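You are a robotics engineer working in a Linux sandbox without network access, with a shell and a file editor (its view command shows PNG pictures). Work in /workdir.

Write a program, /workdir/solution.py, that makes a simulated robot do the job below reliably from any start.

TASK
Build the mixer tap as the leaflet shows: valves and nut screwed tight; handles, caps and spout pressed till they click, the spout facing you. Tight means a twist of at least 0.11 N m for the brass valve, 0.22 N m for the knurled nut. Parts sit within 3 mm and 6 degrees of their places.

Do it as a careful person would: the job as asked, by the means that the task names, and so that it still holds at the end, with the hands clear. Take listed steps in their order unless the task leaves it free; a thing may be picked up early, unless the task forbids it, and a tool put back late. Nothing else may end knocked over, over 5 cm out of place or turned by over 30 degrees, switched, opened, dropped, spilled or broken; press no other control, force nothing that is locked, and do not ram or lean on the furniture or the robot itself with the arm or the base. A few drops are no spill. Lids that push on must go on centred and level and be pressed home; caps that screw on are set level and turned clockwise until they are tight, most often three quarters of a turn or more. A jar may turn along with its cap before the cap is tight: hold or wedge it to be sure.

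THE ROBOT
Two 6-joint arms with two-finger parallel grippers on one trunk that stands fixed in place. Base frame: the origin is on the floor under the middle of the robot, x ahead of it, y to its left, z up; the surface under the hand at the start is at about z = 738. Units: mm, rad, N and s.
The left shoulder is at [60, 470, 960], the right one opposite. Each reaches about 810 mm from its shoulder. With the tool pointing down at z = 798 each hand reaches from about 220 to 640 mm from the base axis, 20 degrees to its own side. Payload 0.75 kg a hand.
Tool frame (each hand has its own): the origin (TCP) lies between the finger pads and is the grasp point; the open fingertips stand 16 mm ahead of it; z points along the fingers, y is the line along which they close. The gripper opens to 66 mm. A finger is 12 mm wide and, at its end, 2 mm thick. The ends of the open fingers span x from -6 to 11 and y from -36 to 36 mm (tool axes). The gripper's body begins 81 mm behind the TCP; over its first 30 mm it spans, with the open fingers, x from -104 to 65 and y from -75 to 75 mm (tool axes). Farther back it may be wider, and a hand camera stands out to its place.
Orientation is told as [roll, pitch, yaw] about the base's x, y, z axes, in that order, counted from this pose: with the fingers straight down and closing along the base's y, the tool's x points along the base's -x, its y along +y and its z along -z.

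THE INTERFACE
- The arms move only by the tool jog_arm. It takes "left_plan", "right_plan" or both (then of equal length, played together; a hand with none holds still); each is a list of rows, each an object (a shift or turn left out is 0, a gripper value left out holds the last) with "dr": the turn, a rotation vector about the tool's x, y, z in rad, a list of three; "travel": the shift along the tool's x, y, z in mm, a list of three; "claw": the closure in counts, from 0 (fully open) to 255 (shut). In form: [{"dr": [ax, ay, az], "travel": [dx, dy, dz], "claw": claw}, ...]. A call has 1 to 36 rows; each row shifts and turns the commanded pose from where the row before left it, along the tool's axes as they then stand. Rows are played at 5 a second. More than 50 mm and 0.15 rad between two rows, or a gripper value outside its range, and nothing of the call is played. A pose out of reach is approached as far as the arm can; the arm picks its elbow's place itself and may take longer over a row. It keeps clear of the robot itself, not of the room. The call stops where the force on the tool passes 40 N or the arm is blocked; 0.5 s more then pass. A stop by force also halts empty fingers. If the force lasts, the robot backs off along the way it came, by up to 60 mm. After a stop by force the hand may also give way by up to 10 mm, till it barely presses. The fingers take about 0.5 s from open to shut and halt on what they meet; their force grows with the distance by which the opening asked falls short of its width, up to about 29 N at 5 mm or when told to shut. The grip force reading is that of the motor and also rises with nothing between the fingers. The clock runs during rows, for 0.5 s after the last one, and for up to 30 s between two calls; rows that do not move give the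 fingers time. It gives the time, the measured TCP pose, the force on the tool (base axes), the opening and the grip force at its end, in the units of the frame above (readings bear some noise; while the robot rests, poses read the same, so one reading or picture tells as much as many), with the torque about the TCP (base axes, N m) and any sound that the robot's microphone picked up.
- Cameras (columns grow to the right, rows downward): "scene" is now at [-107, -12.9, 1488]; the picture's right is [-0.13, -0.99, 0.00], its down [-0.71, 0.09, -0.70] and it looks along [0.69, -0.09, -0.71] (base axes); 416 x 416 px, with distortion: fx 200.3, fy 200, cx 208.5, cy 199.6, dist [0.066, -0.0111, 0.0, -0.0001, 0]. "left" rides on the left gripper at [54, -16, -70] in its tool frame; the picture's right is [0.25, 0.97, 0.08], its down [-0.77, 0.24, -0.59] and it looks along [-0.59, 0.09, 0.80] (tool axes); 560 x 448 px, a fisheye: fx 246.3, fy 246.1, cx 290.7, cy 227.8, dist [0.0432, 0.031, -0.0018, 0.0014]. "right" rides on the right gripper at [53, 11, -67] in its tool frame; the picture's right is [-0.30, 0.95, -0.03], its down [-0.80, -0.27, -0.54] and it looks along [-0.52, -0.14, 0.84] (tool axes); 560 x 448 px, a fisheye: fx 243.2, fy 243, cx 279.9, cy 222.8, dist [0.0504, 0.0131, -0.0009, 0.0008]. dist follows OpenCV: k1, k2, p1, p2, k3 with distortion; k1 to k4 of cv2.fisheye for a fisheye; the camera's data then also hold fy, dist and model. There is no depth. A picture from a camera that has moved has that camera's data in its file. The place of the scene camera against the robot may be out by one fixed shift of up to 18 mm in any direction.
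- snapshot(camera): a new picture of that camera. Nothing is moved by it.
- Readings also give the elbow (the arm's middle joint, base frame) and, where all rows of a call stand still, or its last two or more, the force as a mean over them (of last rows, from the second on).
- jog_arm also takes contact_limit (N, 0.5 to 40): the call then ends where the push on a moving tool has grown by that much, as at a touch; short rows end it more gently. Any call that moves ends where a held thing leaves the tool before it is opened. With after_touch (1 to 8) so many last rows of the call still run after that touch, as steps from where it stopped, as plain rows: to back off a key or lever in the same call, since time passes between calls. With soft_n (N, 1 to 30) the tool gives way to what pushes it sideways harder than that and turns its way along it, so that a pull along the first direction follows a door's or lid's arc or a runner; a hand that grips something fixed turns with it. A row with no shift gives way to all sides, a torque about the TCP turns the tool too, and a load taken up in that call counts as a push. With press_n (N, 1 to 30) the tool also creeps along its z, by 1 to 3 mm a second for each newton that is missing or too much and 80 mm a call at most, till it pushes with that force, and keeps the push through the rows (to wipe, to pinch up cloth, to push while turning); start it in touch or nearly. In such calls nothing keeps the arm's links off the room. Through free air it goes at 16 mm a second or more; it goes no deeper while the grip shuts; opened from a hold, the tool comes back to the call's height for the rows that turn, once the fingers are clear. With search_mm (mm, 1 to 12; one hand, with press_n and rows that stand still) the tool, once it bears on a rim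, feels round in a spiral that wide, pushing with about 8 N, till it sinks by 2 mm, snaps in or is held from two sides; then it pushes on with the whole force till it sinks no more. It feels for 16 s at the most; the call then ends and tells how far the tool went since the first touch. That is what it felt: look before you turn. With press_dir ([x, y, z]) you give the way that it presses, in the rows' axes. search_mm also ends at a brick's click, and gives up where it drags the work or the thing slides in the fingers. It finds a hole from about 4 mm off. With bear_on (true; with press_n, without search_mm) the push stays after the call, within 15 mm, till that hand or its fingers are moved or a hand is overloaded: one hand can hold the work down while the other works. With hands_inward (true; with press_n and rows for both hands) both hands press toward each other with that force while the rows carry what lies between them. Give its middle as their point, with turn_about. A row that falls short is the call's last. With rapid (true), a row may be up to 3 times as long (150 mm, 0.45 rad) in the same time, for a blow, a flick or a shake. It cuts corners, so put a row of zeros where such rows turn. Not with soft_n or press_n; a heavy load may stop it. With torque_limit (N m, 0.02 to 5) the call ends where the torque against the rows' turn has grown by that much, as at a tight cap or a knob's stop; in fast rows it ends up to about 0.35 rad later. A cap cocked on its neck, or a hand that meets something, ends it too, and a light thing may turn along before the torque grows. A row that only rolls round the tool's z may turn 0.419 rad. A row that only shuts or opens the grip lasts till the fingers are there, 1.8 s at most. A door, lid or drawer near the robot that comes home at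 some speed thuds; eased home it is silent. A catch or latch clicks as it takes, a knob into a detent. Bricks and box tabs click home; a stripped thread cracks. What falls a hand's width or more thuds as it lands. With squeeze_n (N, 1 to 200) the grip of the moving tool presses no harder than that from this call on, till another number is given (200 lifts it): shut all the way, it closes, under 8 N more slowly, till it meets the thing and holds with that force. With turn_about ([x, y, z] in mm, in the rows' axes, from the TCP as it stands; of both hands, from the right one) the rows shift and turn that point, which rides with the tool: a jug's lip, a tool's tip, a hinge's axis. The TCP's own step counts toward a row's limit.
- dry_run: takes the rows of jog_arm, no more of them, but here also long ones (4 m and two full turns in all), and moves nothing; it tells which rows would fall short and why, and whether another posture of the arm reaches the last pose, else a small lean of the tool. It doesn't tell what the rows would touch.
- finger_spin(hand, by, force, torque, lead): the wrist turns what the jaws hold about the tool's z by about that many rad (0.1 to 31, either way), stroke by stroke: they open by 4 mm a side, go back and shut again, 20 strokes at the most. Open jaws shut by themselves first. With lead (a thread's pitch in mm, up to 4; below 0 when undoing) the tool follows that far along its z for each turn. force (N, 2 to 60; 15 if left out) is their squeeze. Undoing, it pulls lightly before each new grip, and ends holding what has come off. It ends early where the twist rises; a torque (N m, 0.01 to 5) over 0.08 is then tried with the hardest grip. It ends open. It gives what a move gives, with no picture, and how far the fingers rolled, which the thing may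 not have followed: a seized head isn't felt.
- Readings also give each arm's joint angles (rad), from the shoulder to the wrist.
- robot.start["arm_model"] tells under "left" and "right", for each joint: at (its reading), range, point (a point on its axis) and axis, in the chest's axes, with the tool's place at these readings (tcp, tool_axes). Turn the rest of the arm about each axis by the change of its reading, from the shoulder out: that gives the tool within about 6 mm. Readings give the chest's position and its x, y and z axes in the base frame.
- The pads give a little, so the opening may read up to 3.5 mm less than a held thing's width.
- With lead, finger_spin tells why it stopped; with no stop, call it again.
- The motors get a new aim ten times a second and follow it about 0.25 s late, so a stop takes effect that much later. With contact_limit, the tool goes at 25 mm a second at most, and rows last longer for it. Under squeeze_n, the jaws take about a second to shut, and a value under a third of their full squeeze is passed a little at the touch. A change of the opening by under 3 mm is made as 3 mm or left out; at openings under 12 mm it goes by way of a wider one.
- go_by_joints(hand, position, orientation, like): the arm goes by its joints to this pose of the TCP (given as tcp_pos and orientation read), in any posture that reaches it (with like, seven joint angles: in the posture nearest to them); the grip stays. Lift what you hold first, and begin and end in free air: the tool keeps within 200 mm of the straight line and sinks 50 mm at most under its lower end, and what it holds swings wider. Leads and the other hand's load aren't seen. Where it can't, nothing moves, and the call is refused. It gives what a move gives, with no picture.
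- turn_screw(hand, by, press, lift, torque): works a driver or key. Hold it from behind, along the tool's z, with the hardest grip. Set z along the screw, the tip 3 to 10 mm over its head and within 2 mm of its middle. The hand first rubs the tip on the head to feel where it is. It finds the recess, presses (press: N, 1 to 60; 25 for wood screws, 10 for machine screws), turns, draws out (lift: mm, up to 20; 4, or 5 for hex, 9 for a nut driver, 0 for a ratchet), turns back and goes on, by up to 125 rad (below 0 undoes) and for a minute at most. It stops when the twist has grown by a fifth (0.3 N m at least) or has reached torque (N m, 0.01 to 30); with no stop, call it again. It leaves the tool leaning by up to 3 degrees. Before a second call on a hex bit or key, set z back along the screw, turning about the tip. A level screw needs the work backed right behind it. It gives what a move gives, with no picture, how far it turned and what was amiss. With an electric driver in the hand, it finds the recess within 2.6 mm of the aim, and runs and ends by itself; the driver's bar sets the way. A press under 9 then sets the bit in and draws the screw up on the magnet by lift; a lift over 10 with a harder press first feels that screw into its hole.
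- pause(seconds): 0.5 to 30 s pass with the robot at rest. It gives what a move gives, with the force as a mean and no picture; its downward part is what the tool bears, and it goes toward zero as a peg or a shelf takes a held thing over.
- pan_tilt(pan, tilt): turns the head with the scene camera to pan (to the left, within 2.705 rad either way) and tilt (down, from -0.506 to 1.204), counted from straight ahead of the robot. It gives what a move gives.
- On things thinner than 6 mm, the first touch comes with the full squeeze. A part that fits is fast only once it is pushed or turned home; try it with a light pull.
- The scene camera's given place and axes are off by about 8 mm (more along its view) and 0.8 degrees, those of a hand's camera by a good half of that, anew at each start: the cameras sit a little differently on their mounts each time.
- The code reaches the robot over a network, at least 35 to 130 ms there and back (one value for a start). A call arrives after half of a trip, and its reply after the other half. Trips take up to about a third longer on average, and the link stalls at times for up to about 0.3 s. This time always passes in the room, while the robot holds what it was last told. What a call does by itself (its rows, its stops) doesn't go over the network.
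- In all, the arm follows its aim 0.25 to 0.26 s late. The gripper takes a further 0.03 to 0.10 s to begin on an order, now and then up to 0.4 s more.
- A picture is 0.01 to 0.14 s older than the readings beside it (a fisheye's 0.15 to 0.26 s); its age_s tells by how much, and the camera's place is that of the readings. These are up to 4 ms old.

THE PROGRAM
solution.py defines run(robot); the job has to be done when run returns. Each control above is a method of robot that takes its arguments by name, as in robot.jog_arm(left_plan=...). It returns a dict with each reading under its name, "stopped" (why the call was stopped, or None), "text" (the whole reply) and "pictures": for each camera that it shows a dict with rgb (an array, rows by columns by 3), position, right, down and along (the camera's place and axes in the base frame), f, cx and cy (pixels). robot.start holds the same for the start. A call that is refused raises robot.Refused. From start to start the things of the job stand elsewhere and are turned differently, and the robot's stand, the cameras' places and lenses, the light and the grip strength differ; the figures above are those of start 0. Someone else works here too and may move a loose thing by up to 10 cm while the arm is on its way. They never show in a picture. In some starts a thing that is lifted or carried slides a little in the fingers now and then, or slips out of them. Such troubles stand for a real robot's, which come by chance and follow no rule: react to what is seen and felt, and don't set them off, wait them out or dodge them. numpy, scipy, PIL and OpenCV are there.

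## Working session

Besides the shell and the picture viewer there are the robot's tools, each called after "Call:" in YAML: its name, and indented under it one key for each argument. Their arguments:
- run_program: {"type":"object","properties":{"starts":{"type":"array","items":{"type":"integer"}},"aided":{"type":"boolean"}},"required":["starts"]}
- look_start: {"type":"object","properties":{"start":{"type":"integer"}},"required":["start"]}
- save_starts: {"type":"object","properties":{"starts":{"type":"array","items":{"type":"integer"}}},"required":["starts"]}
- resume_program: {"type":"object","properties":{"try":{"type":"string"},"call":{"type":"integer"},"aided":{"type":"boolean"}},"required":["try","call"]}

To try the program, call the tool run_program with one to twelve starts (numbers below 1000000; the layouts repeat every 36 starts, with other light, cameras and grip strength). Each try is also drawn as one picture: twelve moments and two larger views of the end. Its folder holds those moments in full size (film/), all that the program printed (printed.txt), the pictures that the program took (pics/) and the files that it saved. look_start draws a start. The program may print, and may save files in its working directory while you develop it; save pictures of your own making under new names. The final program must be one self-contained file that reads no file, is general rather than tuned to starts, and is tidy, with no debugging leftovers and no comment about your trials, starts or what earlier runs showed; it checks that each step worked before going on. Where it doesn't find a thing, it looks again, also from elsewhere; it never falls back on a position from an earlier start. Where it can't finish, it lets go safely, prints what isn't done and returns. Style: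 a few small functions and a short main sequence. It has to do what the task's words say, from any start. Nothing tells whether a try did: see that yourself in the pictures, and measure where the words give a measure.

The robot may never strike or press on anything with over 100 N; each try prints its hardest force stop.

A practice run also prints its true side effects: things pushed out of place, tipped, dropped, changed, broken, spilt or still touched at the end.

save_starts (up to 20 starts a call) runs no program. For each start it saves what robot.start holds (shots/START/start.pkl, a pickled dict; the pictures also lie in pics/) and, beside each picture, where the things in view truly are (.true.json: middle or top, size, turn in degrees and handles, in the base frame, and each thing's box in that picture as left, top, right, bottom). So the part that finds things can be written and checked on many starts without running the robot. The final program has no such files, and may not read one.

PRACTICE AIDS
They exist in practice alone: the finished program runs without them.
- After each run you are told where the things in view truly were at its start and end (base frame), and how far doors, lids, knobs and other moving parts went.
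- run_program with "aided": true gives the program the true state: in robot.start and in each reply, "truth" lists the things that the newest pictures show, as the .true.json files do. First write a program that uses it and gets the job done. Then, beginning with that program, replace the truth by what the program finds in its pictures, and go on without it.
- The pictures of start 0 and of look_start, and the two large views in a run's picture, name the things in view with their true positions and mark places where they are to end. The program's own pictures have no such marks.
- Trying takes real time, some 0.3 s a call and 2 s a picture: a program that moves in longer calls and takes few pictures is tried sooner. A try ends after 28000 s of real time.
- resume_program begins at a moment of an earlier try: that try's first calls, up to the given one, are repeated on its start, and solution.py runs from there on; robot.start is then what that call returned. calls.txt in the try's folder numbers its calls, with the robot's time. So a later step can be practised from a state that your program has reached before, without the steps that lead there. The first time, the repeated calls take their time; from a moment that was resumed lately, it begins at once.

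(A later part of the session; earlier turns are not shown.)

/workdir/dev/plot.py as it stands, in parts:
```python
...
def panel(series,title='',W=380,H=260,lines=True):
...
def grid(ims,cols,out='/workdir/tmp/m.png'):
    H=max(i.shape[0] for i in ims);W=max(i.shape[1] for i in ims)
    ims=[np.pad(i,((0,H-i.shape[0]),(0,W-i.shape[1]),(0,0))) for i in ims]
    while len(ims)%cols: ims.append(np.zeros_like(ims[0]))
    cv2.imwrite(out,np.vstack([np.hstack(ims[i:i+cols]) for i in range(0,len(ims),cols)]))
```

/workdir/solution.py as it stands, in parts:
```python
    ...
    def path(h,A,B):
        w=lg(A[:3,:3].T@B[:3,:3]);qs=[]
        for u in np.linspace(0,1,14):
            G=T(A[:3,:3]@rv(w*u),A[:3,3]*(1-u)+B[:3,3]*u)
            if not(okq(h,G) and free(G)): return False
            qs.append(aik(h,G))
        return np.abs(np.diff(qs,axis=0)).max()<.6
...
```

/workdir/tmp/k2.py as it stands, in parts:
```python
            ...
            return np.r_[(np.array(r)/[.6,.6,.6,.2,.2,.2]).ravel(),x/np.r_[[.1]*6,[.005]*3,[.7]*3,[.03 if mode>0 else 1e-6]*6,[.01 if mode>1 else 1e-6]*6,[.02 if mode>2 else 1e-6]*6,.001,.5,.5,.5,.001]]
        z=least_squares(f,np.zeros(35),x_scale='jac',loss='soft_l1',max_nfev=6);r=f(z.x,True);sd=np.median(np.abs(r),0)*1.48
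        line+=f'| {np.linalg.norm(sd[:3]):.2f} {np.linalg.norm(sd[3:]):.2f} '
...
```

```bash
cd /workdir && export OMP_NUM_THREADS=1 OPENBLAS_NUM_THREADS=1; sed -i "s/z=least_squares(f,np.zeros(35),x_scale='jac',loss='soft_l1',max_nfev=6)/z=least_squares(f,np.zeros(35),method='lm',max_nfev=150)/" tmp/k2.py; python3 tmp/k2.py
cat > tmp/k3.py <<'E'
import sys;sys.path.insert(0,'/workdir/dev');sys.path.insert(0,'/workdir/tmp')
from shapes import *;from plot import *
out=pickle.load(open('tmp/kin.pkl','rb'));ims=[]
for key in [(0,'left'),(10,'left'),(16,'left'),(16,'right'),(3,'left')]:
    K,L=out[key];q=np.array([l[2] for l in L]);dq=np.array([K.ik(l[1],l[2])-l[2] for l in L])*1e3
    ims+=[panel([(q[:,j],dq[:,j])],f'{key} j{j}',300,200,False) for j in range(6)]
grid(ims,6)
E
python3 tmp/k3.py
```

```text
0 l | 1.34 0.29 | 1.28 0.30 | 1.40 0.26 | 1.41 0.27  off [-19.   0.  -6.  42.  27.  23.] g [-1.  5.  2.  1. -9.] mnt [0.3 0.1 0. ] bl [ 0.  0.  0. -2.  1.  1.]
0 r | 1.54 0.30 | 1.54 0.28 | 1.50 0.27 | 1.55 0.27  off [  5.   4.   0. -23.   9.   6.] g [ -2.   2.  -3.  -0. -13.] mnt [ 0.5  0.3 -0.2] bl [ 1. -0.  1. -1.  1.  0.]
3 l | 1.09 0.31 | 1.14 0.29 | 1.11 0.28 | 0.98 0.28  off [ 10.  -4.   6. -37.   3. 102.] g [ 6. -8. -4.  0. -5.] mnt [ 0.7 -0.1 -0.6] bl [ 0.  0.  0. -1.  0. -1.]
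3 r | 1.07 0.25 | 1.08 0.22 | 1.00 0.22 | 0.88 0.22  off [  9.  -2.   8. -23.  -3. -64.] g [ 2. -9. -2.  1.  9.] mnt [ 0.5  0.4 -0. ] bl [0. 0. 0. 0. 1. 1.]
5 l | 0.72 0.22 | 0.71 0.22 | 0.74 0.22 | 0.69 0.22  off [  5.  -3.  -2.   4. -21. -13.] g [ 1.  0.  3. -1.  1.] mnt [0.5 0.2 0. ] bl [-0. -0. -0.  0. -0.  1.]
5 r | 0.94 0.21 | 0.84 0.23 | 0.79 0.24 | 0.85 0.23  off [  3.  -4.   5. -15.  -7.  54.] g [-1.  4.  2.  1. -8.] mnt [0.6 0.2 0.8] bl [0. 0. 0. 0. 0. 1.]
10 l | 0.97 0.21 | 0.89 0.19 | 0.80 0.22 | 0.85 0.22  off [-28.  -1.  -6.  74.  30. -54.] g [ 1.  3. -4. -3. -8.] mnt [ 0.4  0.  -0.6] bl [-0. -0.  0. -1.  1. -0.]
10 r | 0.76 0.23 | 0.62 0.23 | 0.71 0.24 | 0.63 0.24  off [  5.   5.  -5. -14.   5.  -4.] g [-4.  3.  3. -3.  4.] mnt [ 0.4  0.5 -0. ] bl [ 0. -0.  0.  1. -0.  0.]
16 l | 2.26 0.30 | 2.03 0.32 | 1.93 0.31 | 1.77 0.31  off [ 30.  -3.  -1. -70. -36. -69.] g [  3.   7.  -0.  -3. -14.] mnt [ 1.  -0.2 -0.7] bl [ 1. -1. -1.  0. -0.  1.]
16 r | 1.02 0.31 | 1.07 0.28 | 1.06 0.29 | 1.02 0.31  off [  8.  -9.   5.  13. -53.  13.] g [  2.   3.  -0.  -3. -28.] mnt [ 0.8  0.3 -0.1] bl [-1.  0.  0.  1. -0.  1.]
28 l | 0.99 0.19 | 0.85 0.20 | 0.74 0.20 | 0.78 0.20  off [-19.  -7.   4.  42.  13.  77.] g [ 6. -3. -3.  1. -5.] mnt [ 0.7  0.1 -0. ] bl [ 0.  0.  0. -0.  1.  0.]
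28 r | 1.08 0.33 | 0.96 0.35 | 0.84 0.34 | 0.91 0.34  off [-15.   8.  -5.  34.  20.  50.] g [ -7.   2.   3.   0. -11.] mnt [ 0.7  0.  -0.1] bl [ 0.  0. -0.  0. -0. -0.]
```

View /workdir/tmp/m.png

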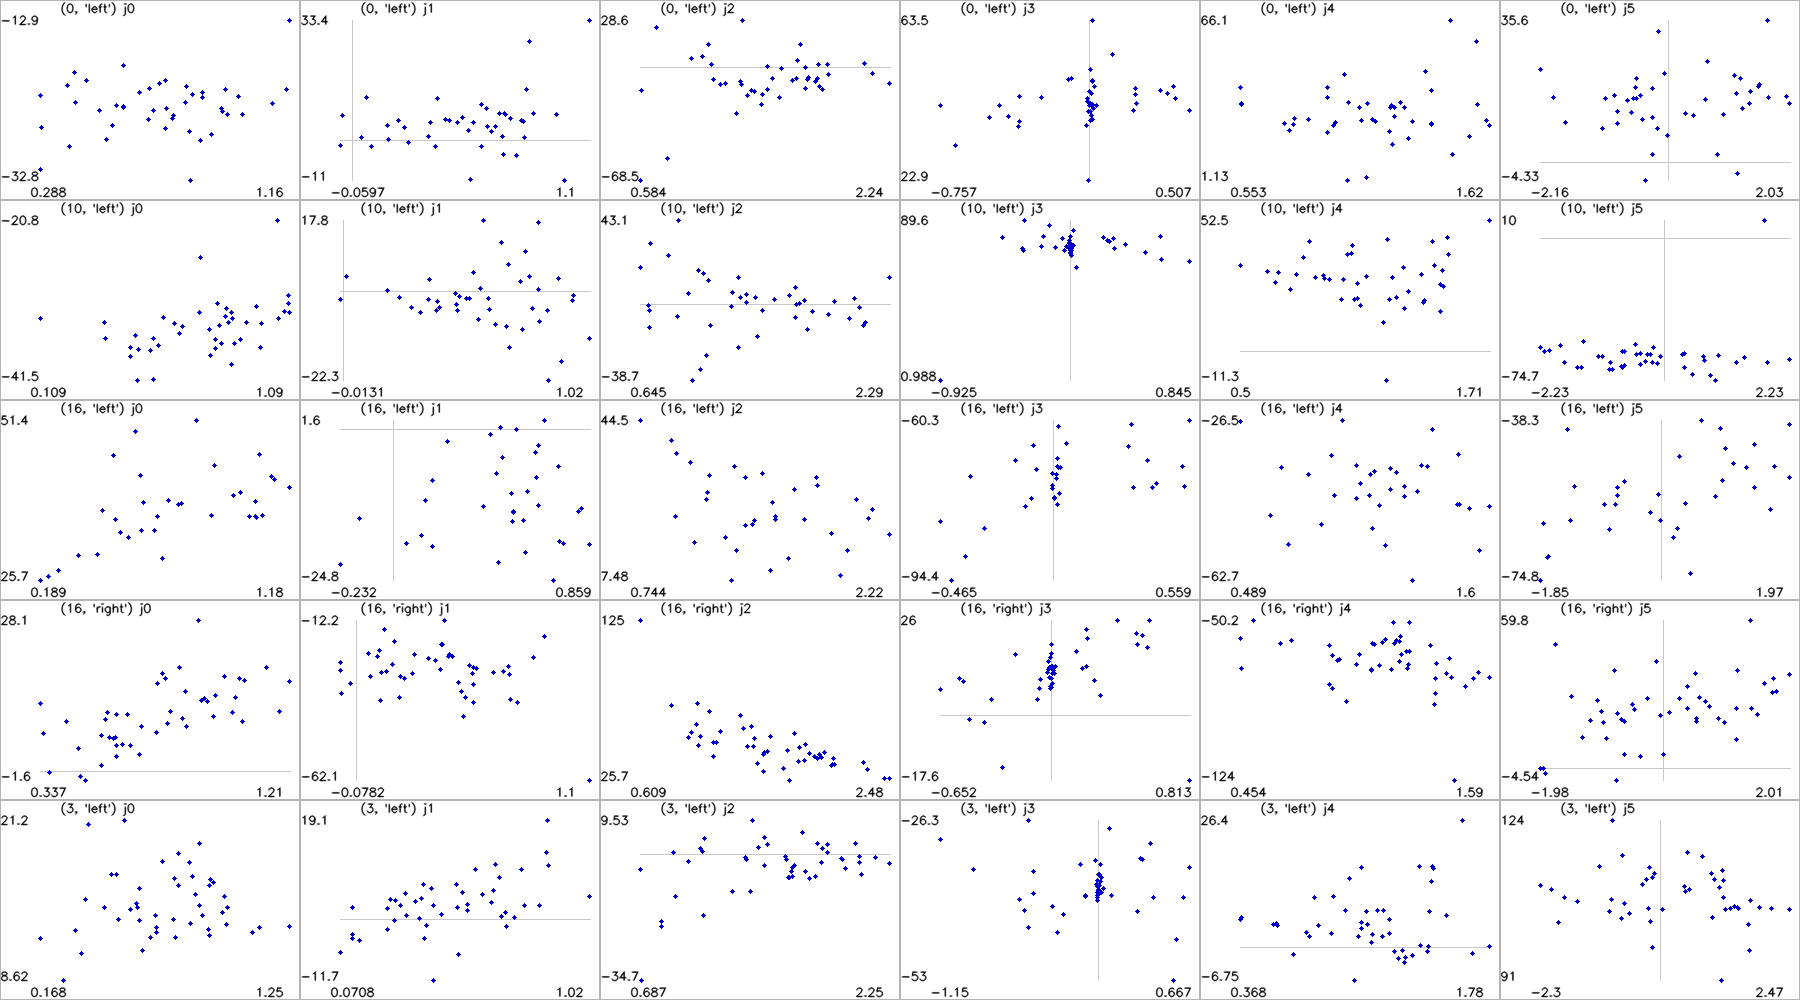

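```bash
cd /workdir && ls && ls dev tmp runs && wc -l dev/*.py
```

```text
dev
pics
runs
shots
solution.py
start0
tmp
dev:
__pycache__
ctl.py
edge.py
geo.py
plot.py
shapes.py

runs:
002_start1
005_start0
006_start0
006_start1
006_start2
006_start3
007_start0
007_start10
007_start16
007_start28
007_start3
007_start5

tmp:
a.py
ba0.pkl
ba10.pkl
ba16.pkl
ba28.pkl
ba3.pkl
ba5.pkl
fing.py
fingers.pkl
k1.py
k2.py
k3.py
kin.pkl
lay0.png
lay1.png
layouts.py
list.py
m.png
m2.png
mont.py
mounts.pkl
r0.png
r1.png
w1.py
w2.py
w3.py
   27 dev/ctl.py
   78 dev/edge.py
   75 dev/geo.py
   19 dev/plot.py
   73 dev/shapes.py
  272 total
```

```bash
cd /workdir && cat dev/geo.py dev/ctl.py
```

```text
import numpy as np, pickle, json, cv2
from scipy.spatial.transform import Rotation as Rot
from scipy.optimize import least_squares
np.set_printoptions(precision=2,suppress=True,linewidth=170)
DOWN=np.diag([-1.,1,-1])
def T(R=np.eye(3),p=(0,0,0)):
    M=np.eye(4);M[:3,:3]=R;M[:3,3]=p;return M
inv=np.linalg.inv
def rv(v): return Rot.from_rotvec(v).as_matrix()
def lg(R): return Rot.from_matrix(R[:3,:3]).as_rotvec()
def ap(M,P): return np.asarray(P)@M[:3,:3].T+M[:3,3]
def tool(r,h): return T(Rot.from_euler('xyz',r[h+'_orientation']).as_matrix()@DOWN,r[h+'_tcp_pos'])
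def campose(p):
    R=np.array([p['right'],p['down'],p['along']]).T
    return T(Rot.from_matrix(R).as_matrix(),p['position'])
def proj(p,P):
    P=np.asarray(P,float);k=p['dist']
    if p['model']=='fisheye':
        r=np.hypot(P[...,0],P[...,1])+1e-9;t=np.arctan2(r,P[...,2]);t2=t*t
        s=t*(1+t2*(k[0]+t2*(k[1]+t2*(k[2]+t2*k[3]))))/r
        return np.stack([p['cx']+p['f']*s*P[...,0],p['cy']+p['fy']*s*P[...,1]],-1)
    x=P[...,0]/P[...,2];y=P[...,1]/P[...,2];r2=x*x+y*y;s=1+r2*(k[0]+r2*(k[1]+r2*k[4]))
    return np.stack([p['cx']+p['f']*(x*s+2*k[2]*x*y+k[3]*(r2+2*x*x)),p['cy']+p['fy']*(y*s+k[2]*(r2+2*y*y)+2*k[3]*x*y)],-1)
def rays(p,uv):
    uv=np.asarray(uv,float);x=(uv[...,0]-p['cx'])/p['f'];y=(uv[...,1]-p['cy'])/p['fy'];r=np.hypot(x,y)+1e-12;k=p['dist']
    t=np.linspace(0,1.6,2000);t2=t*t;th=np.interp(r,t*(1+t2*(k[0]+t2*(k[1]+t2*(k[2]+t2*k[3])))),t)
    return np.stack([np.sin(th)*x/r,np.sin(th)*y/r,np.cos(th)],-1)
CORN=np.array([[a,b,c] for a in(-.5,.5) for b in(-.5,.5) for c in(-.5,.5)])
def fit_boxes(p,things,skip=('tap parts board','tap leaflet','curved spout','brass valve','tap body')):
    C0=campose(p);H,W=p['rgb'].shape[:2]
    th=[t for t in things if 'box' in t and t['tilt']==0 and t['name'] not in skip and t['box'][0]>0 and t['box'][1]>0 and t['box'][2]<W-1 and t['box'][3]<H-1]
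    if len(th)<3: return None,None,len(th)
    P=np.array([ap(T(rv([0,0,np.radians(t['yaw'])]),t['centre']),CORN*t['size']) for t in th]);B=np.array([t['box'] for t in th])
    def f(x):
        C=T(rv(x[:3])@C0[:3,:3],C0[:3,3]+x[3:]);uv=proj(p,ap(inv(C),P))
        return (np.concatenate([uv.min(1),uv.max(1)],1)-B).ravel()
    s=least_squares(f,np.zeros(6),x_scale=[.01]*3+[3]*3,loss='soft_l1')
    return T(rv(s.x[:3])@C0[:3,:3],C0[:3,3]+s.x[3:]),s.fun.reshape(-1,4),len(th)
JI=[0,1,3,4,5,6]
class Kin:
    def __init__(s,start,h):
        m=start['arm_model'][h];s.at=np.array(m['at'])[JI];s.pt=np.array(m['point'])[JI]+[0,0,960];s.ax=np.array(m['axis'])[JI];s.ax/=np.linalg.norm(s.ax,axis=1)[:,None]
        s.rng=np.array(m['range'])[JI];s.T0=T(Rot.from_matrix(np.array(m['tool_axes']).T).as_matrix(),np.array(m['tcp'])+[0,0,960])
    def fk(s,q,jac=False):
        M=np.eye(4);A=[];P=[]
        for a,p,d in zip(s.ax,s.pt,q-s.at):
            A.append(M[:3,:3]@a);P.append(ap(M,p));R=rv(a*d);M=M@T(R,p-R@p)
        M=M@s.T0
        if jac: return M,np.vstack([np.cross(A,M[:3,3]-P).T,np.array(A).T])
        return M
    def ik(s,G,q):
        q=np.array(q,float)
        for i in range(40):
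            M,J=s.fk(q,True);e=np.r_[G[:3,3]-M[:3,3],lg(G[:3,:3]@M[:3,:3].T)*200];J=J*np.array([1,1,1,200,200,200])[:,None]
            if np.abs(e).max()<1e-3:break
            d=np.linalg.solve(J.T@J+4*np.eye(6),J.T@e);q+=d/max(1,np.abs(d).max()/.3)
        return q
def qof(r,h): return np.array(r[h+'_joint angles'])[JI]
def aik(h,G):
    sg=1 if h=='right' else -1
    w=G[:3,3]-199.7*G[:3,2]-[60,-470*sg,960];q0=np.arctan2(w[1],w[0]);rho=np.hypot(w[0],w[1]);d=np.linalg.norm(w);L1=305.85;L2=300;de=.19596
    if d>602: return None
    e=np.arccos((d*d-L1*L1-L2*L2)/(2*L1*L2));q1=np.arctan2(rho,w[2])-np.arctan2(L2*np.sin(e),L1+L2*np.cos(e))-de;q2=e+de
    W=(rv([0,0,q0])@rv([0,q1+q2,0])).T@G[:3,:3]
    return np.array([q0*sg,q1,q2,np.arctan2(W[1,2],W[0,2])*sg,np.arccos(np.clip(W[2,2],-1,1)),np.arctan2(W[2,1],-W[2,0])*sg])
def lookat(p,C,target,half=35,n=220,up=(0,0,1),norm=True):
    """virtual pinhole crop toward world target"""
    d=np.array(target)-C[:3,3];L=np.linalg.norm(d);z=d/L;x=np.cross(z,up);x/=np.linalg.norm(x);y=np.cross(z,x)
    g=(np.arange(n)+.5)/n*2*half-half;P=np.array(target)+g[None,:,None]*x+g[:,None,None]*y
    uv=proj(p,ap(inv(C),P)).astype('f4');im=cv2.remap(p['rgb'],uv[...,0],uv[...,1],cv2.INTER_CUBIC)[...,::-1]
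    if norm: im=np.clip(im*(230/np.percentile(p['rgb'],98)),0,255).astype('u1')
    def to(Q):
        v=np.asarray(Q)-C[:3,3];v=v/(v@z)[...,None]*L
        return (np.stack([v@x,v@y],-1)+half)/(2*half)*n-.5
    return np.ascontiguousarray(im),to
from geo import *
import time
def ori(roll=0,pitch=0,yaw=0): return Rot.from_euler('xyz',[roll,pitch,yaw]).as_matrix()@DOWN
class Ctl:
    def __init__(s,robot):
        s.robot=robot;s.r=robot.start;s.cmd={h:tool(s.r,h) for h in('left','right')};s.log=[];s.pics=[]
        st=robot.start if 'arm_model' in robot.start else pickle.load(open('/workdir/shots/0/start.pkl','rb'))
        s.kin={h:Kin(st,h) for h in s.cmd}
    def call(s,name,**kw):
        r=getattr(s.robot,name)(**kw);s.r=r;s.log.append((name,kw,dict(s.cmd),r));return r
    def rows(s,h,G,step=35,turn=.12,claw=None,still=0):
        A=s.cmd[h];w=lg(A[:3,:3].T@G[:3,:3]);d=G[:3,3]-A[:3,3]
        n=int(max(1,np.ceil(np.linalg.norm(d)/step),np.ceil(np.linalg.norm(w)/turn)));R=A[:3,:3];rows=[]
        for i in range(n):
            rows.append({'dr':(w/n).tolist(),'travel':(R.T@d/n).tolist()});R=R@rv(w/n)
        rows+=[{'travel':[0,0,0]} for i in range(still)]
        if claw is not None: rows[0]['claw']=claw
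        s.cmd[h]=G.copy();return rows
    def go(s,h,G,step=35,turn=.12,claw=None,still=0,**kw):
        rows=s.rows(h,G,step,turn,claw,still)
        for i in range(0,len(rows),36):
            r=s.call('jog_arm',**{h+'_plan':rows[i:i+36]},**kw)
            if r['stopped']: print('STOP',r['stopped']);s.cmd[h]=tool(r,h);break
        return r
    def snap(s,h):
        r=s.robot.snapshot(camera=h);p=r['pictures'][h];s.pics.append(dict(h=h,pic=p,r=s.r,cmd=dict(s.cmd),truth=r.get('truth')));return p
    def save(s): pickle.dump(dict(start=s.robot.start,log=s.log,pics=s.pics),open('log.pkl','wb'))
```

```bash
cd /workdir && cat dev/edge.py dev/shapes.py; cat solution.py
```

```text
from geo import *
def se3(x): return T(rv(x[:3]),x[3:6])
def unse3(M): return np.r_[lg(M),M[:3,3]]
def prep(p):
    im=cv2.GaussianBlur(p['rgb'].astype('f4'),(0,0),.6)
    return im
def sample(im,uv,interp=cv2.INTER_LINEAR):
    uv=uv.astype('f4');s=uv.shape[:-1];uv=uv.reshape(s[0],-1,2)
    return cv2.remap(im,uv,None,interp,borderMode=cv2.BORDER_CONSTANT).reshape(s+im.shape[2:])
def peaks(im,uv,n,reach,K=4,sign=None):
    """edge candidates along normals: offsets [N,K], strengths [N,K]"""
    o=np.arange(-reach-1.5,reach+1.6,.5);t=n[:,::-1]*[1,-1]
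    P=sample(im,uv[:,None,None]+o[None,:,None,None]*n[:,None,None]+np.array([-1.5,0,1.5])[None,None,:,None]*t[:,None,None],cv2.INTER_CUBIC)
    m=P.mean(2);lev=m.mean((1,2))[:,None]+15
    d=m[:,4:]-m[:,:-4];l=d.mean(2);g=np.sqrt(l*l+4*d.var(2))/lev
    a=(P[:,2:-2,2]-P[:,2:-2,0]).mean(2)/1.5/lev
    pk=(g[:,1:-1]>g[:,:-2])&(g[:,1:-1]>=g[:,2:])
    if sign is not None: pk&=(l[:,1:-1]*np.asarray(sign).reshape(-1,1)>=0)
    s=np.where(pk,np.maximum(g-.7*np.abs(a),0)[:,1:-1],0)
    sub=o[3:-3]+.25*(g[:,:-2]-g[:,2:])/np.minimum(g[:,:-2]+g[:,2:]-2*g[:,1:-1],-1e-6)*pk
    I=np.argsort(-s,1)[:,:K]
    return np.take_along_axis(sub,I,1),np.take_along_axis(s,I,1)
def normals(p,P,Tn):
    uv=proj(p,P);t=proj(p,P+.2*Tn)-uv;t/=np.linalg.norm(t,axis=1)[:,None]+1e-12
    return uv,t[:,::-1]*[1,-1]
def seg(a,b,n,m=0.03):
    a=np.array(a,float);b=np.array(b,float);u=np.linspace(m,1-m,n)[:,None]
    return np.hstack([a+(b-a)*u,np.tile((b-a)/np.linalg.norm(b-a),(n,1))])
def infield(p,uv,lim=1.08):
    H,W=p['rgb'].shape[:2]
    ok=(uv[:,0]>4)&(uv[:,0]<W-5)&(uv[:,1]>4)&(uv[:,1]<H-5)
    return ok&(np.hypot(uv[:,0]-p['cx'],uv[:,1]-p['cy'])<lim*p['f']) if p['model']=='fisheye' else ok
FING=np.array([[8,0,16],[8,1.8,16],[-1.5,0,16],[-1.5,1.8,16],[-27,7,-54],[20,27,-41],[22,7,-54],[-22,27,-41]])
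FING2=np.array([[16,19,-23],[18,33,-28],[22,42,-42],[24,42,-58],[24,38,-85],[24,7,-85],[-30,7,-85],[-30,40,-85],[-27,7,-50],[-22,40,-42],[-17,19,-23]])
def finger_mask(p,X,w):
    m=np.zeros(p['rgb'].shape[:2],'u1')
    for sg in(-1,1):
        for V in(FING,FING2):
            V=(V+[0,w/2,0])*[1,sg,1];P=ap(inv(X),V);P[:,2]=np.maximum(P[:,2],3)
            h=P[cv2.convexHull((P[:,:2]/P[:,2:]).astype('f4'),returnPoints=False)[:,0]]
            u=np.linspace(0,1,12)[None,:,None];Q=(h[:,None]*(1-u)+np.roll(h,-1,0)[:,None]*u).reshape(-1,3)
            cv2.fillPoly(m,[proj(p,Q).round().astype('i4')],1)
    return cv2.dilate(m,np.ones((7,7),'u1'))
def rect(x0,x1,y0,y1,z,step=8):
    c=[(x0,y0,z),(x1,y0,z),(x1,y1,z),(x0,y1,z)]
    return np.vstack([seg(a,b,max(3,int(np.linalg.norm(np.subtract(a,b))/step)),min(.15,4/np.linalg.norm(np.subtract(a,b)))) for a,b in zip(c,c[1:]+c[:1])])
def circ(x,y,z,r,n=24):
    a=np.arange(n)*2*np.pi/n;return np.c_[x+r*np.cos(a),y+r*np.sin(a),np.full(n,z),-np.sin(a),np.cos(a),np.zeros(n)]
def xf(M,S,sc=1): return np.hstack([ap(M,S[:,:3]*sc),S[:,3:6]@M[:3,:3].T,S[:,6:]])
def okmask(p,X,w):
    v,u=np.mgrid[:448,:560];m=(rays(p,np.stack([u,v],-1))[...,2]>np.cos(1.09))&(finger_mask(p,X,w)==0);m[:3]=m[-3:]=0;m[:,:3]=m[:,-3:]=0
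    return m.astype('f4')
def coarse_rot(p,im,ok,C,S,span=7):
    g=cv2.GaussianBlur(np.log(im+15),(0,0),2.);gx=cv2.Sobel(g,-1,1,0)/8;gy=cv2.Sobel(g,-1,0,1)/8
    A=np.stack([(gx*gx-gy*gy).sum(2),2*(gx*gy).sum(2)],-1);A=A/(np.linalg.norm(A,axis=2,keepdims=True)+.03**2*3)*cv2.erode(ok,np.ones((5,5)))[...,None]
    Sc=xf(inv(C),S);uv,n=normals(p,Sc[:,:3],Sc[:,3:6]);k=Sc[:,2]>.3*np.linalg.norm(Sc[:,:3],axis=1);P=Sc[k,:3];n=n[k];uv=uv[k]
    J=np.stack([(proj(p,P@rv(e*.01))-uv)/.01 for e in np.eye(3)],-1)
    g=np.radians(np.arange(-span,span+.1,.6));W=np.array(np.meshgrid(g,g,g[::2])).reshape(3,-1).T
    U=uv[None]+np.einsum('nij,wj->wni',J,W);sc=(sample(A.astype('f4'),U)*np.c_[n[:,0]**2-n[:,1]**2,2*n[:,0]*n[:,1]]).sum((1,2))
    return C@T(rv(W[np.argmax(sc)]))
def fit_cam(p,im,ok,C,S,prior=(.1,20),reaches=(8,4,2),C0=None):
    C0=C if C0 is None else C0
    for reach in reaches:
        Sc=xf(inv(C),S);uv,n=normals(p,Sc[:,:3],Sc[:,3:6]);k=sample(ok,uv[None])[0]>.9
        if k.sum()<8: return C,np.eye(6),0,9
        P=Sc[k,:3];uv=uv[k];n=n[k]
        o,s=peaks(im,uv,n,reach);s=s*s/(s*s+.15**2)
        J=np.stack([((proj(p,ap(inv(se3(e*1e-3)),P))-uv)*n).sum(1)/1e-3 for e in np.eye(6)],1);x=np.zeros(6);W0=np.diag(1/np.repeat(prior,3)**2);x0=unse3(inv(C)@C0)
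        for sg in np.geomspace(reach*.6,reach*.25,6):
            d=o-(J@x)[:,None];w=s*np.exp(-.5*(d/sg)**2);w/=w.sum(1,keepdims=True)+.15;ws=w.sum(1)
            H=J.T@(J*ws[:,None])/sg**2/4;x+=np.linalg.solve(H+W0,J.T@(w*d).sum(1)/sg**2/4+W0@(x0-x))
        C=C@se3(x)
    return C,H+W0,ws.mean(),np.sqrt((w*d*d).sum()/ws.sum())
def draw(p,C,S,col=(0,255,0),im=None,z=1):
    im=cv2.resize(np.clip(p['rgb'][...,::-1]*(230/np.percentile(p['rgb'],98)),0,255).astype('u1'),None,fx=z,fy=z,interpolation=cv2.INTER_CUBIC) if im is None else im
    for u in (proj(p,ap(inv(C),S[:,:3]))+.5)*z-.5:
        if np.abs(u).max()<4000: cv2.circle(im,tuple(np.round(u*4).astype(int)),3,col,-1,cv2.LINE_AA,2)
    return im
from edge import *
from scipy.spatial import ConvexHull
# sample columns: P3 T3 n1(3) n2(3) w id
class Shape:
    def __init__(s,E=np.zeros((0,14)),solids=()): s.E=E;s.solids=list(solids)
    def __add__(s,o): return Shape(np.vstack([s.E,o.E]),s.solids+o.solids)
    def at(s,M):
        E=s.E.copy();E[:,:3]=ap(M,E[:,:3]);E[:,3:12]=(E[:,3:12].reshape(-1,3)@M[:3,:3].T).reshape(-1,9)
        return Shape(E,[(k,F@inv(M),g) for k,F,g in s.solids])
    def edges(s,eye):
        v=eye-s.E[:,:3];return s.E[(v*s.E[:,6:9]).sum(1)*(v*s.E[:,9:12]).sum(1)<=0]
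    def hides(s,P,eye):
        out=np.zeros(len(P),bool)
        for k,F,g in s.solids:
            p=ap(F,P);d=ap(F,eye)-p;L=np.linalg.norm(d,axis=1);d/=L[:,None]
            if k=='hull':
                a=p@g[:,:3].T+g[:,3]+.2;b=d@g[:,:3].T+1e-9;t=-a/b
                out|=np.where(b<0,t,0).max(1).clip(0)<np.minimum(np.where(b>0,t,1e9).min(1),L)
            else:
                c=[0,0,(g[:,1].max()+g[:,1].min())/2];i=np.flatnonzero((np.cross(p-c,d)**2).sum(1)<g[:,0].max()**2+np.ptp(g[:,1])**2/4+1)
                if not len(i): continue
                p=p[i,:,None];d=d[i,:,None];e=np.roll(g,-1,0)-g;ln=np.hypot(*e.T)+1e-9;a,b=e[:,1]/ln,-e[:,0]/ln;u=a*g[:,0]+b*g[:,1]-b*p[:,2];w=b*d[:,2]
                A=a*a*(d[:,0]**2+d[:,1]**2)-w*w+1e-12;B=a*a*(p[:,0]*d[:,0]+p[:,1]*d[:,1])+u*w;Cc=a*a*(p[:,0]**2+p[:,1]**2)-u*u;D=B*B-A*Cc
                for sg in(-1,1):
                    t=(-B+sg*np.sqrt(D.clip(0)))/A;al=((np.hypot(p[:,0]+t*d[:,0],p[:,1]+t*d[:,1])-g[:,0])*e[:,0]+(p[:,2]+t*d[:,2]-g[:,1])*e[:,1])/ln
                    out[i]|=((D>-1e-6)&(t>1)&(al>0)&(al<ln)).any(1)
        return out
IDS={}
def eid(k): return IDS.setdefault(k,len(IDS))
def lathe(name,prof,outline=1):
    g=np.array([tuple(v)+(1,)*(3-len(v)) for v in prof],float);E=[]
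    for i,((r,z,w),(r2,z2,_)) in enumerate(zip(g,np.roll(g,-1,0))):
        if w and r:
            c=circ(0,0,z,r,int(np.clip(r*2.4,14,40)));E.append(np.c_[c,np.zeros((len(c),6)),np.full(len(c),w),np.full(len(c),eid((name,i,'c')))])
        if z2-z>3 and r and r2 and outline:
            a=np.arange(48)*np.pi/24;n=lambda a:np.c_[np.cos(a)*(z2-z),np.sin(a)*(z2-z),np.full(48,r-r2)];m=max(1,int((z2-z)/3.5))
            for u in (np.arange(m)+.5)/m:
                t=np.c_[np.cos(a)*(r2-r),np.sin(a)*(r2-r),np.full(48,z2-z)]/np.hypot(r2-r,z2-z)
                E.append(np.c_[circ(0,0,z+u*(z2-z),(r+u*(r2-r))*1.003,48)[:,:3],t,n(a-np.pi/48),n(a+np.pi/48),np.full(48,outline),np.full(48,eid((name,i,'s')))])
    return Shape(np.vstack(E) if E else np.zeros((0,14)),[('lathe',np.eye(4),g[:,:2])])
def lines(name,pts,closed=True,step=5,w=1):
    pts=[np.array(p,float) for p in pts];E=[]
    for i,(a,b) in enumerate(zip(pts,pts[1:]+(pts[:1] if closed else []))):
        n=max(1,int(np.linalg.norm(b-a)/step));c=seg(a,b,n,.5/n);E.append(np.c_[c,np.zeros((n,6)),np.full(n,w),np.full(n,eid((name,i,'l')))])
    return Shape(np.vstack(E))
def hull(P): return Shape(solids=[('hull',np.eye(4),np.unique(ConvexHull(P).equations.round(5),axis=0))])
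def prism(name,poly,z0,z1,step=5,foot=1,sides=1):
    s=hull([(x,y,z) for x,y in poly for z in(z0,z1)])+lines(name+'top',[(x,y,z1) for x,y in poly],step=step)
    if foot: s=s+lines(name+'foot',[(x,y,z0) for x,y in poly],step=step,w=foot)
    if sides:
        for i,(x,y) in enumerate(poly): s=s+lines(name+f'side{i}',[(x,y,z0),(x,y,z1)],False,step=min(step,6))
    return s
def oblong(x,y,a,b): return [(x-a,y-b),(x+a,y-b),(x+a,y+b),(x-a,y+b)]
P_=lambda x,y,z=0:T(p=[x,y,z])
SH={}
socket=lathe('socket',[(16.7,0,0),(16.8,13.5),(10.1,13.5),(10.2,0,0)])
capseat=lathe('capseat',[(13.2,0,0),(13.2,12.2),(7,12.2,0),(7,0,0)])
SH['board']=prism('board',oblong(0,0,390,150),-12,0,12,sides=0)+socket.at(P_(-190,0))+socket.at(P_(190,0))+lathe('peg',[(8.5,0,0),(8.6,14),(0,14),(0,0)]).at(P_(-275,-10))+capseat.at(P_(-270,-95))+capseat.at(P_(270,-95))+lathe('holder',[(16.8,0),(16.8,30),(10,30,0),(10,0,0)]).at(P_(345,20))
boss=lathe('boss',[(12.8,46,0),(12.8,56),(9.7,56),(9.7,46,0)])
deck=[(-100,-27),(83,-27)]+[(83+27*np.sin(a),-27*np.cos(a)) for a in np.arange(1,8)*np.pi/8]+[(83,27),(-100,27),(-107,24),(-110,17),(-110,-17),(-107,-24)]
SH['body']=prism('base',oblong(0,0,130,55),0,24,7)+prism('deck',deck,24,46,8,0,0)+boss.at(P_(-80,0))+boss.at(P_(80,0))+lathe('neck',[(16,46,0),(16,85),(13,85),(13,46,0)])+lines('hot',[(x,y,24.3) for x,y in oblong(-80,-42,25,9)])+lines('cold',[(x,y,24.3) for x,y in oblong(80,-42,25,9)])
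SH['ring']=lathe('ring',[(22.7,0),(22.7,7),(21.3,9),(14,9),(14,0,0)])
SH['bush']=lathe('bush',[(12.4,0),(12.4,20,0),(16,20),(16,28),(9.7,28),(9.7,0)])
SH['nut']=lathe('nut',[(21.3,0),(21.3,22,0),(19.7,24.5),(10.5,24.5),(10.5,19,0),(17,19,0),(17,0)])
SH['cover']=lathe('cover',[(18.5,0),(18.2,25),(15.3,28),(4.5,28),(4.5,25,0),(15,25,0),(15,0)])
SH['cap']=lathe('cap',[(6,0),(6,4.3,0),(10,4.3),(10.4,12.5),(0,15),(0,0)])
arm=lathe('arm',[(3.4,12,0),(3.4,19,0),(5.4,20,0),(5.4,25,0),(3.5,28,0),(0,28),(0,12)]).at(T(rv([0,np.pi/2,0]),[0,0,17]))
SH['handle']=lathe('hub',[(12,0),(12,25),(6.6,25),(6.6,18,0),(0,18),(0,0)])
for k in range(4): SH['handle']+=arm.at(T(rv([0,0,k*np.pi/2])))
SH['valve']=lathe('thread',[(8.6,0),(8.8,11,0),(0,11),(0,0)])+prism('hex',[(12.7*np.cos(a),12.7*np.sin(a)) for a in np.arange(6)*np.pi/3],11,26,3.5)+lathe('stem',[(7.6,26,0),(7.3,31),(3.7,31,0),(3.6,54),(0,54),(0,26)])
NAME={'trim ring':'ring','nylon bush':'bush','knurled nut':'nut','valve cover':'cover','red cap':'cap','blue cap':'cap','cross handle':'handle','brass valve':'valve'}
HT={'ring':9,'bush':28,'nut':24.5,'cover':28,'cap':15,'handle':25,'valve':54}
def scl(s): return np.diag([s,s,s,1.])
import sys;sys.path.insert(0,'/workdir/dev');sys.path.insert(0,'/workdir/tmp')
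from ctl import *
def box(x,y,z,n=6): return np.array(np.meshgrid(np.linspace(*x,n),np.linspace(*y,n),np.linspace(*z,3))).reshape(3,-1).T
HAND=np.vstack([box((-104,65),(-75,75),(-125,-81),9),box((35,68),(-32,32),(-81,-55)),box((-6,11),(-38,38),(0,16)),box((-12,16),(-55,55),(-30,-15)),box((-20,20),(-75,75),(-81,-45))])
def run(robot):
    c=Ctl(robot);rng=np.random.default_rng(int(abs(robot.start['left_tcp_pos'][0])*10))
    park={'left':T(ori(),[300,420,1000]),'right':T(ori(),[260,-480,1010])}
    for h in park: c.go(h,park[h],still=2)
    c.snap('scene');th=c.pics[-1]['truth']+robot.start['truth']
    th=list({(t['name'],tuple(t['centre'])):t for t in th}.values())
    board=[t for t in th if t['name']=='tap parts board'][0];z0=board['foot_top_z'][0]
    def free(G):
        P=ap(G,HAND)
        if P[:,2].min()<z0+42: return False
        for t in th:
            if t is board: continue
            L=np.abs((P-t['centre'])@rv([0,0,np.radians(t['yaw'])]))[:,:2];sz=np.array(t['size'][:2]) if t['name']!='brass valve' else np.array([52,52])
            if ((L<sz/2+25).all(1)&(P[:,2]<t['foot_top_z'][1]+18)).any(): return False
        return True
    def okq(h,G):
        q=aik(h,G);return q is not None and .35<q[4]<2.1 and abs(q[5])<2.7 and abs(q[3])<1.8 and q[1]<1.15 and q[2]>.55
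    def path(h,A,B):
        w=lg(A[:3,:3].T@B[:3,:3]);qs=[]
        for u in np.linspace(0,1,14):
            G=T(A[:3,:3]@rv(w*u),A[:3,3]*(1-u)+B[:3,3]*u)
            if not(okq(h,G) and free(G)): return False
            qs.append(aik(h,G))
        return np.abs(np.diff(qs,axis=0)).max()<.6
    def visit(h,G):
        A=c.cmd[h];sg=1 if h=='left' else -1
        for k in range(8):
            V=[] if k==0 else [T(ori(0,0,-.6*sg),[330+rng.normal(0,50),sg*180+rng.normal(0,80),1000])]
            if k>2: V=[T(A[:3,:3],A[:3,3]+[-10,10*sg,70])]+V+[T(G[:3,:3],G[:3,3]+[-10,10*sg,70])]
            W=[A]+V+[G]
            if all(path(h,a,b) for a,b in zip(W,W[1:])):
                for w in V: c.go(h,w)
                c.go(h,G,still=3);c.snap(h);return True
    for h in park:
        for cl in (0,60,120,180,235,255):
            c.go(h,c.cmd[h],claw=cl,still=2);c.snap(h)
        c.go(h,c.cmd[h],claw=0)
        sg=1 if h=='left' else -1;n=0
        while n<30:
            G=T(ori(*rng.normal(0,.25 if n%2 else 0.01,2),rng.uniform(-1.5,1.5)-.6*sg),[rng.uniform(280,600),rng.uniform(-120,350)*sg,rng.uniform(830,1000)])
            if okq(h,G) and free(G) and visit(h,G): n+=1;c.pics[-1]['of']='board'
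        tg=[(t['name'],np.array(t['centre'])) for t in th if t['name'] not in('tap parts board','tap leaflet')]
        b=[t for t in th if t['name']=='tap body'][0]
        tg+=[('tap body',b['centre']+rv([0,0,np.radians(b['yaw'])])@[x,10,20]) for x in(-80,80)]
        for name,p in tg:
            if p[1]*sg<-60: continue
            n=0
            for k in range(300):
                R=ori(0,rng.uniform(-.6,-.3) if n else 0,rng.uniform(-2,2)-.6*sg)
                G=T(R,p-R@[rng.uniform(0,25),0,40+k*.15])
                if okq(h,G) and free(G) and visit(h,G):
                    n+=1;c.pics[-1]['of']=(name,p)
                    if n==3: break
        visit(h,park[h])
    c.save()
```

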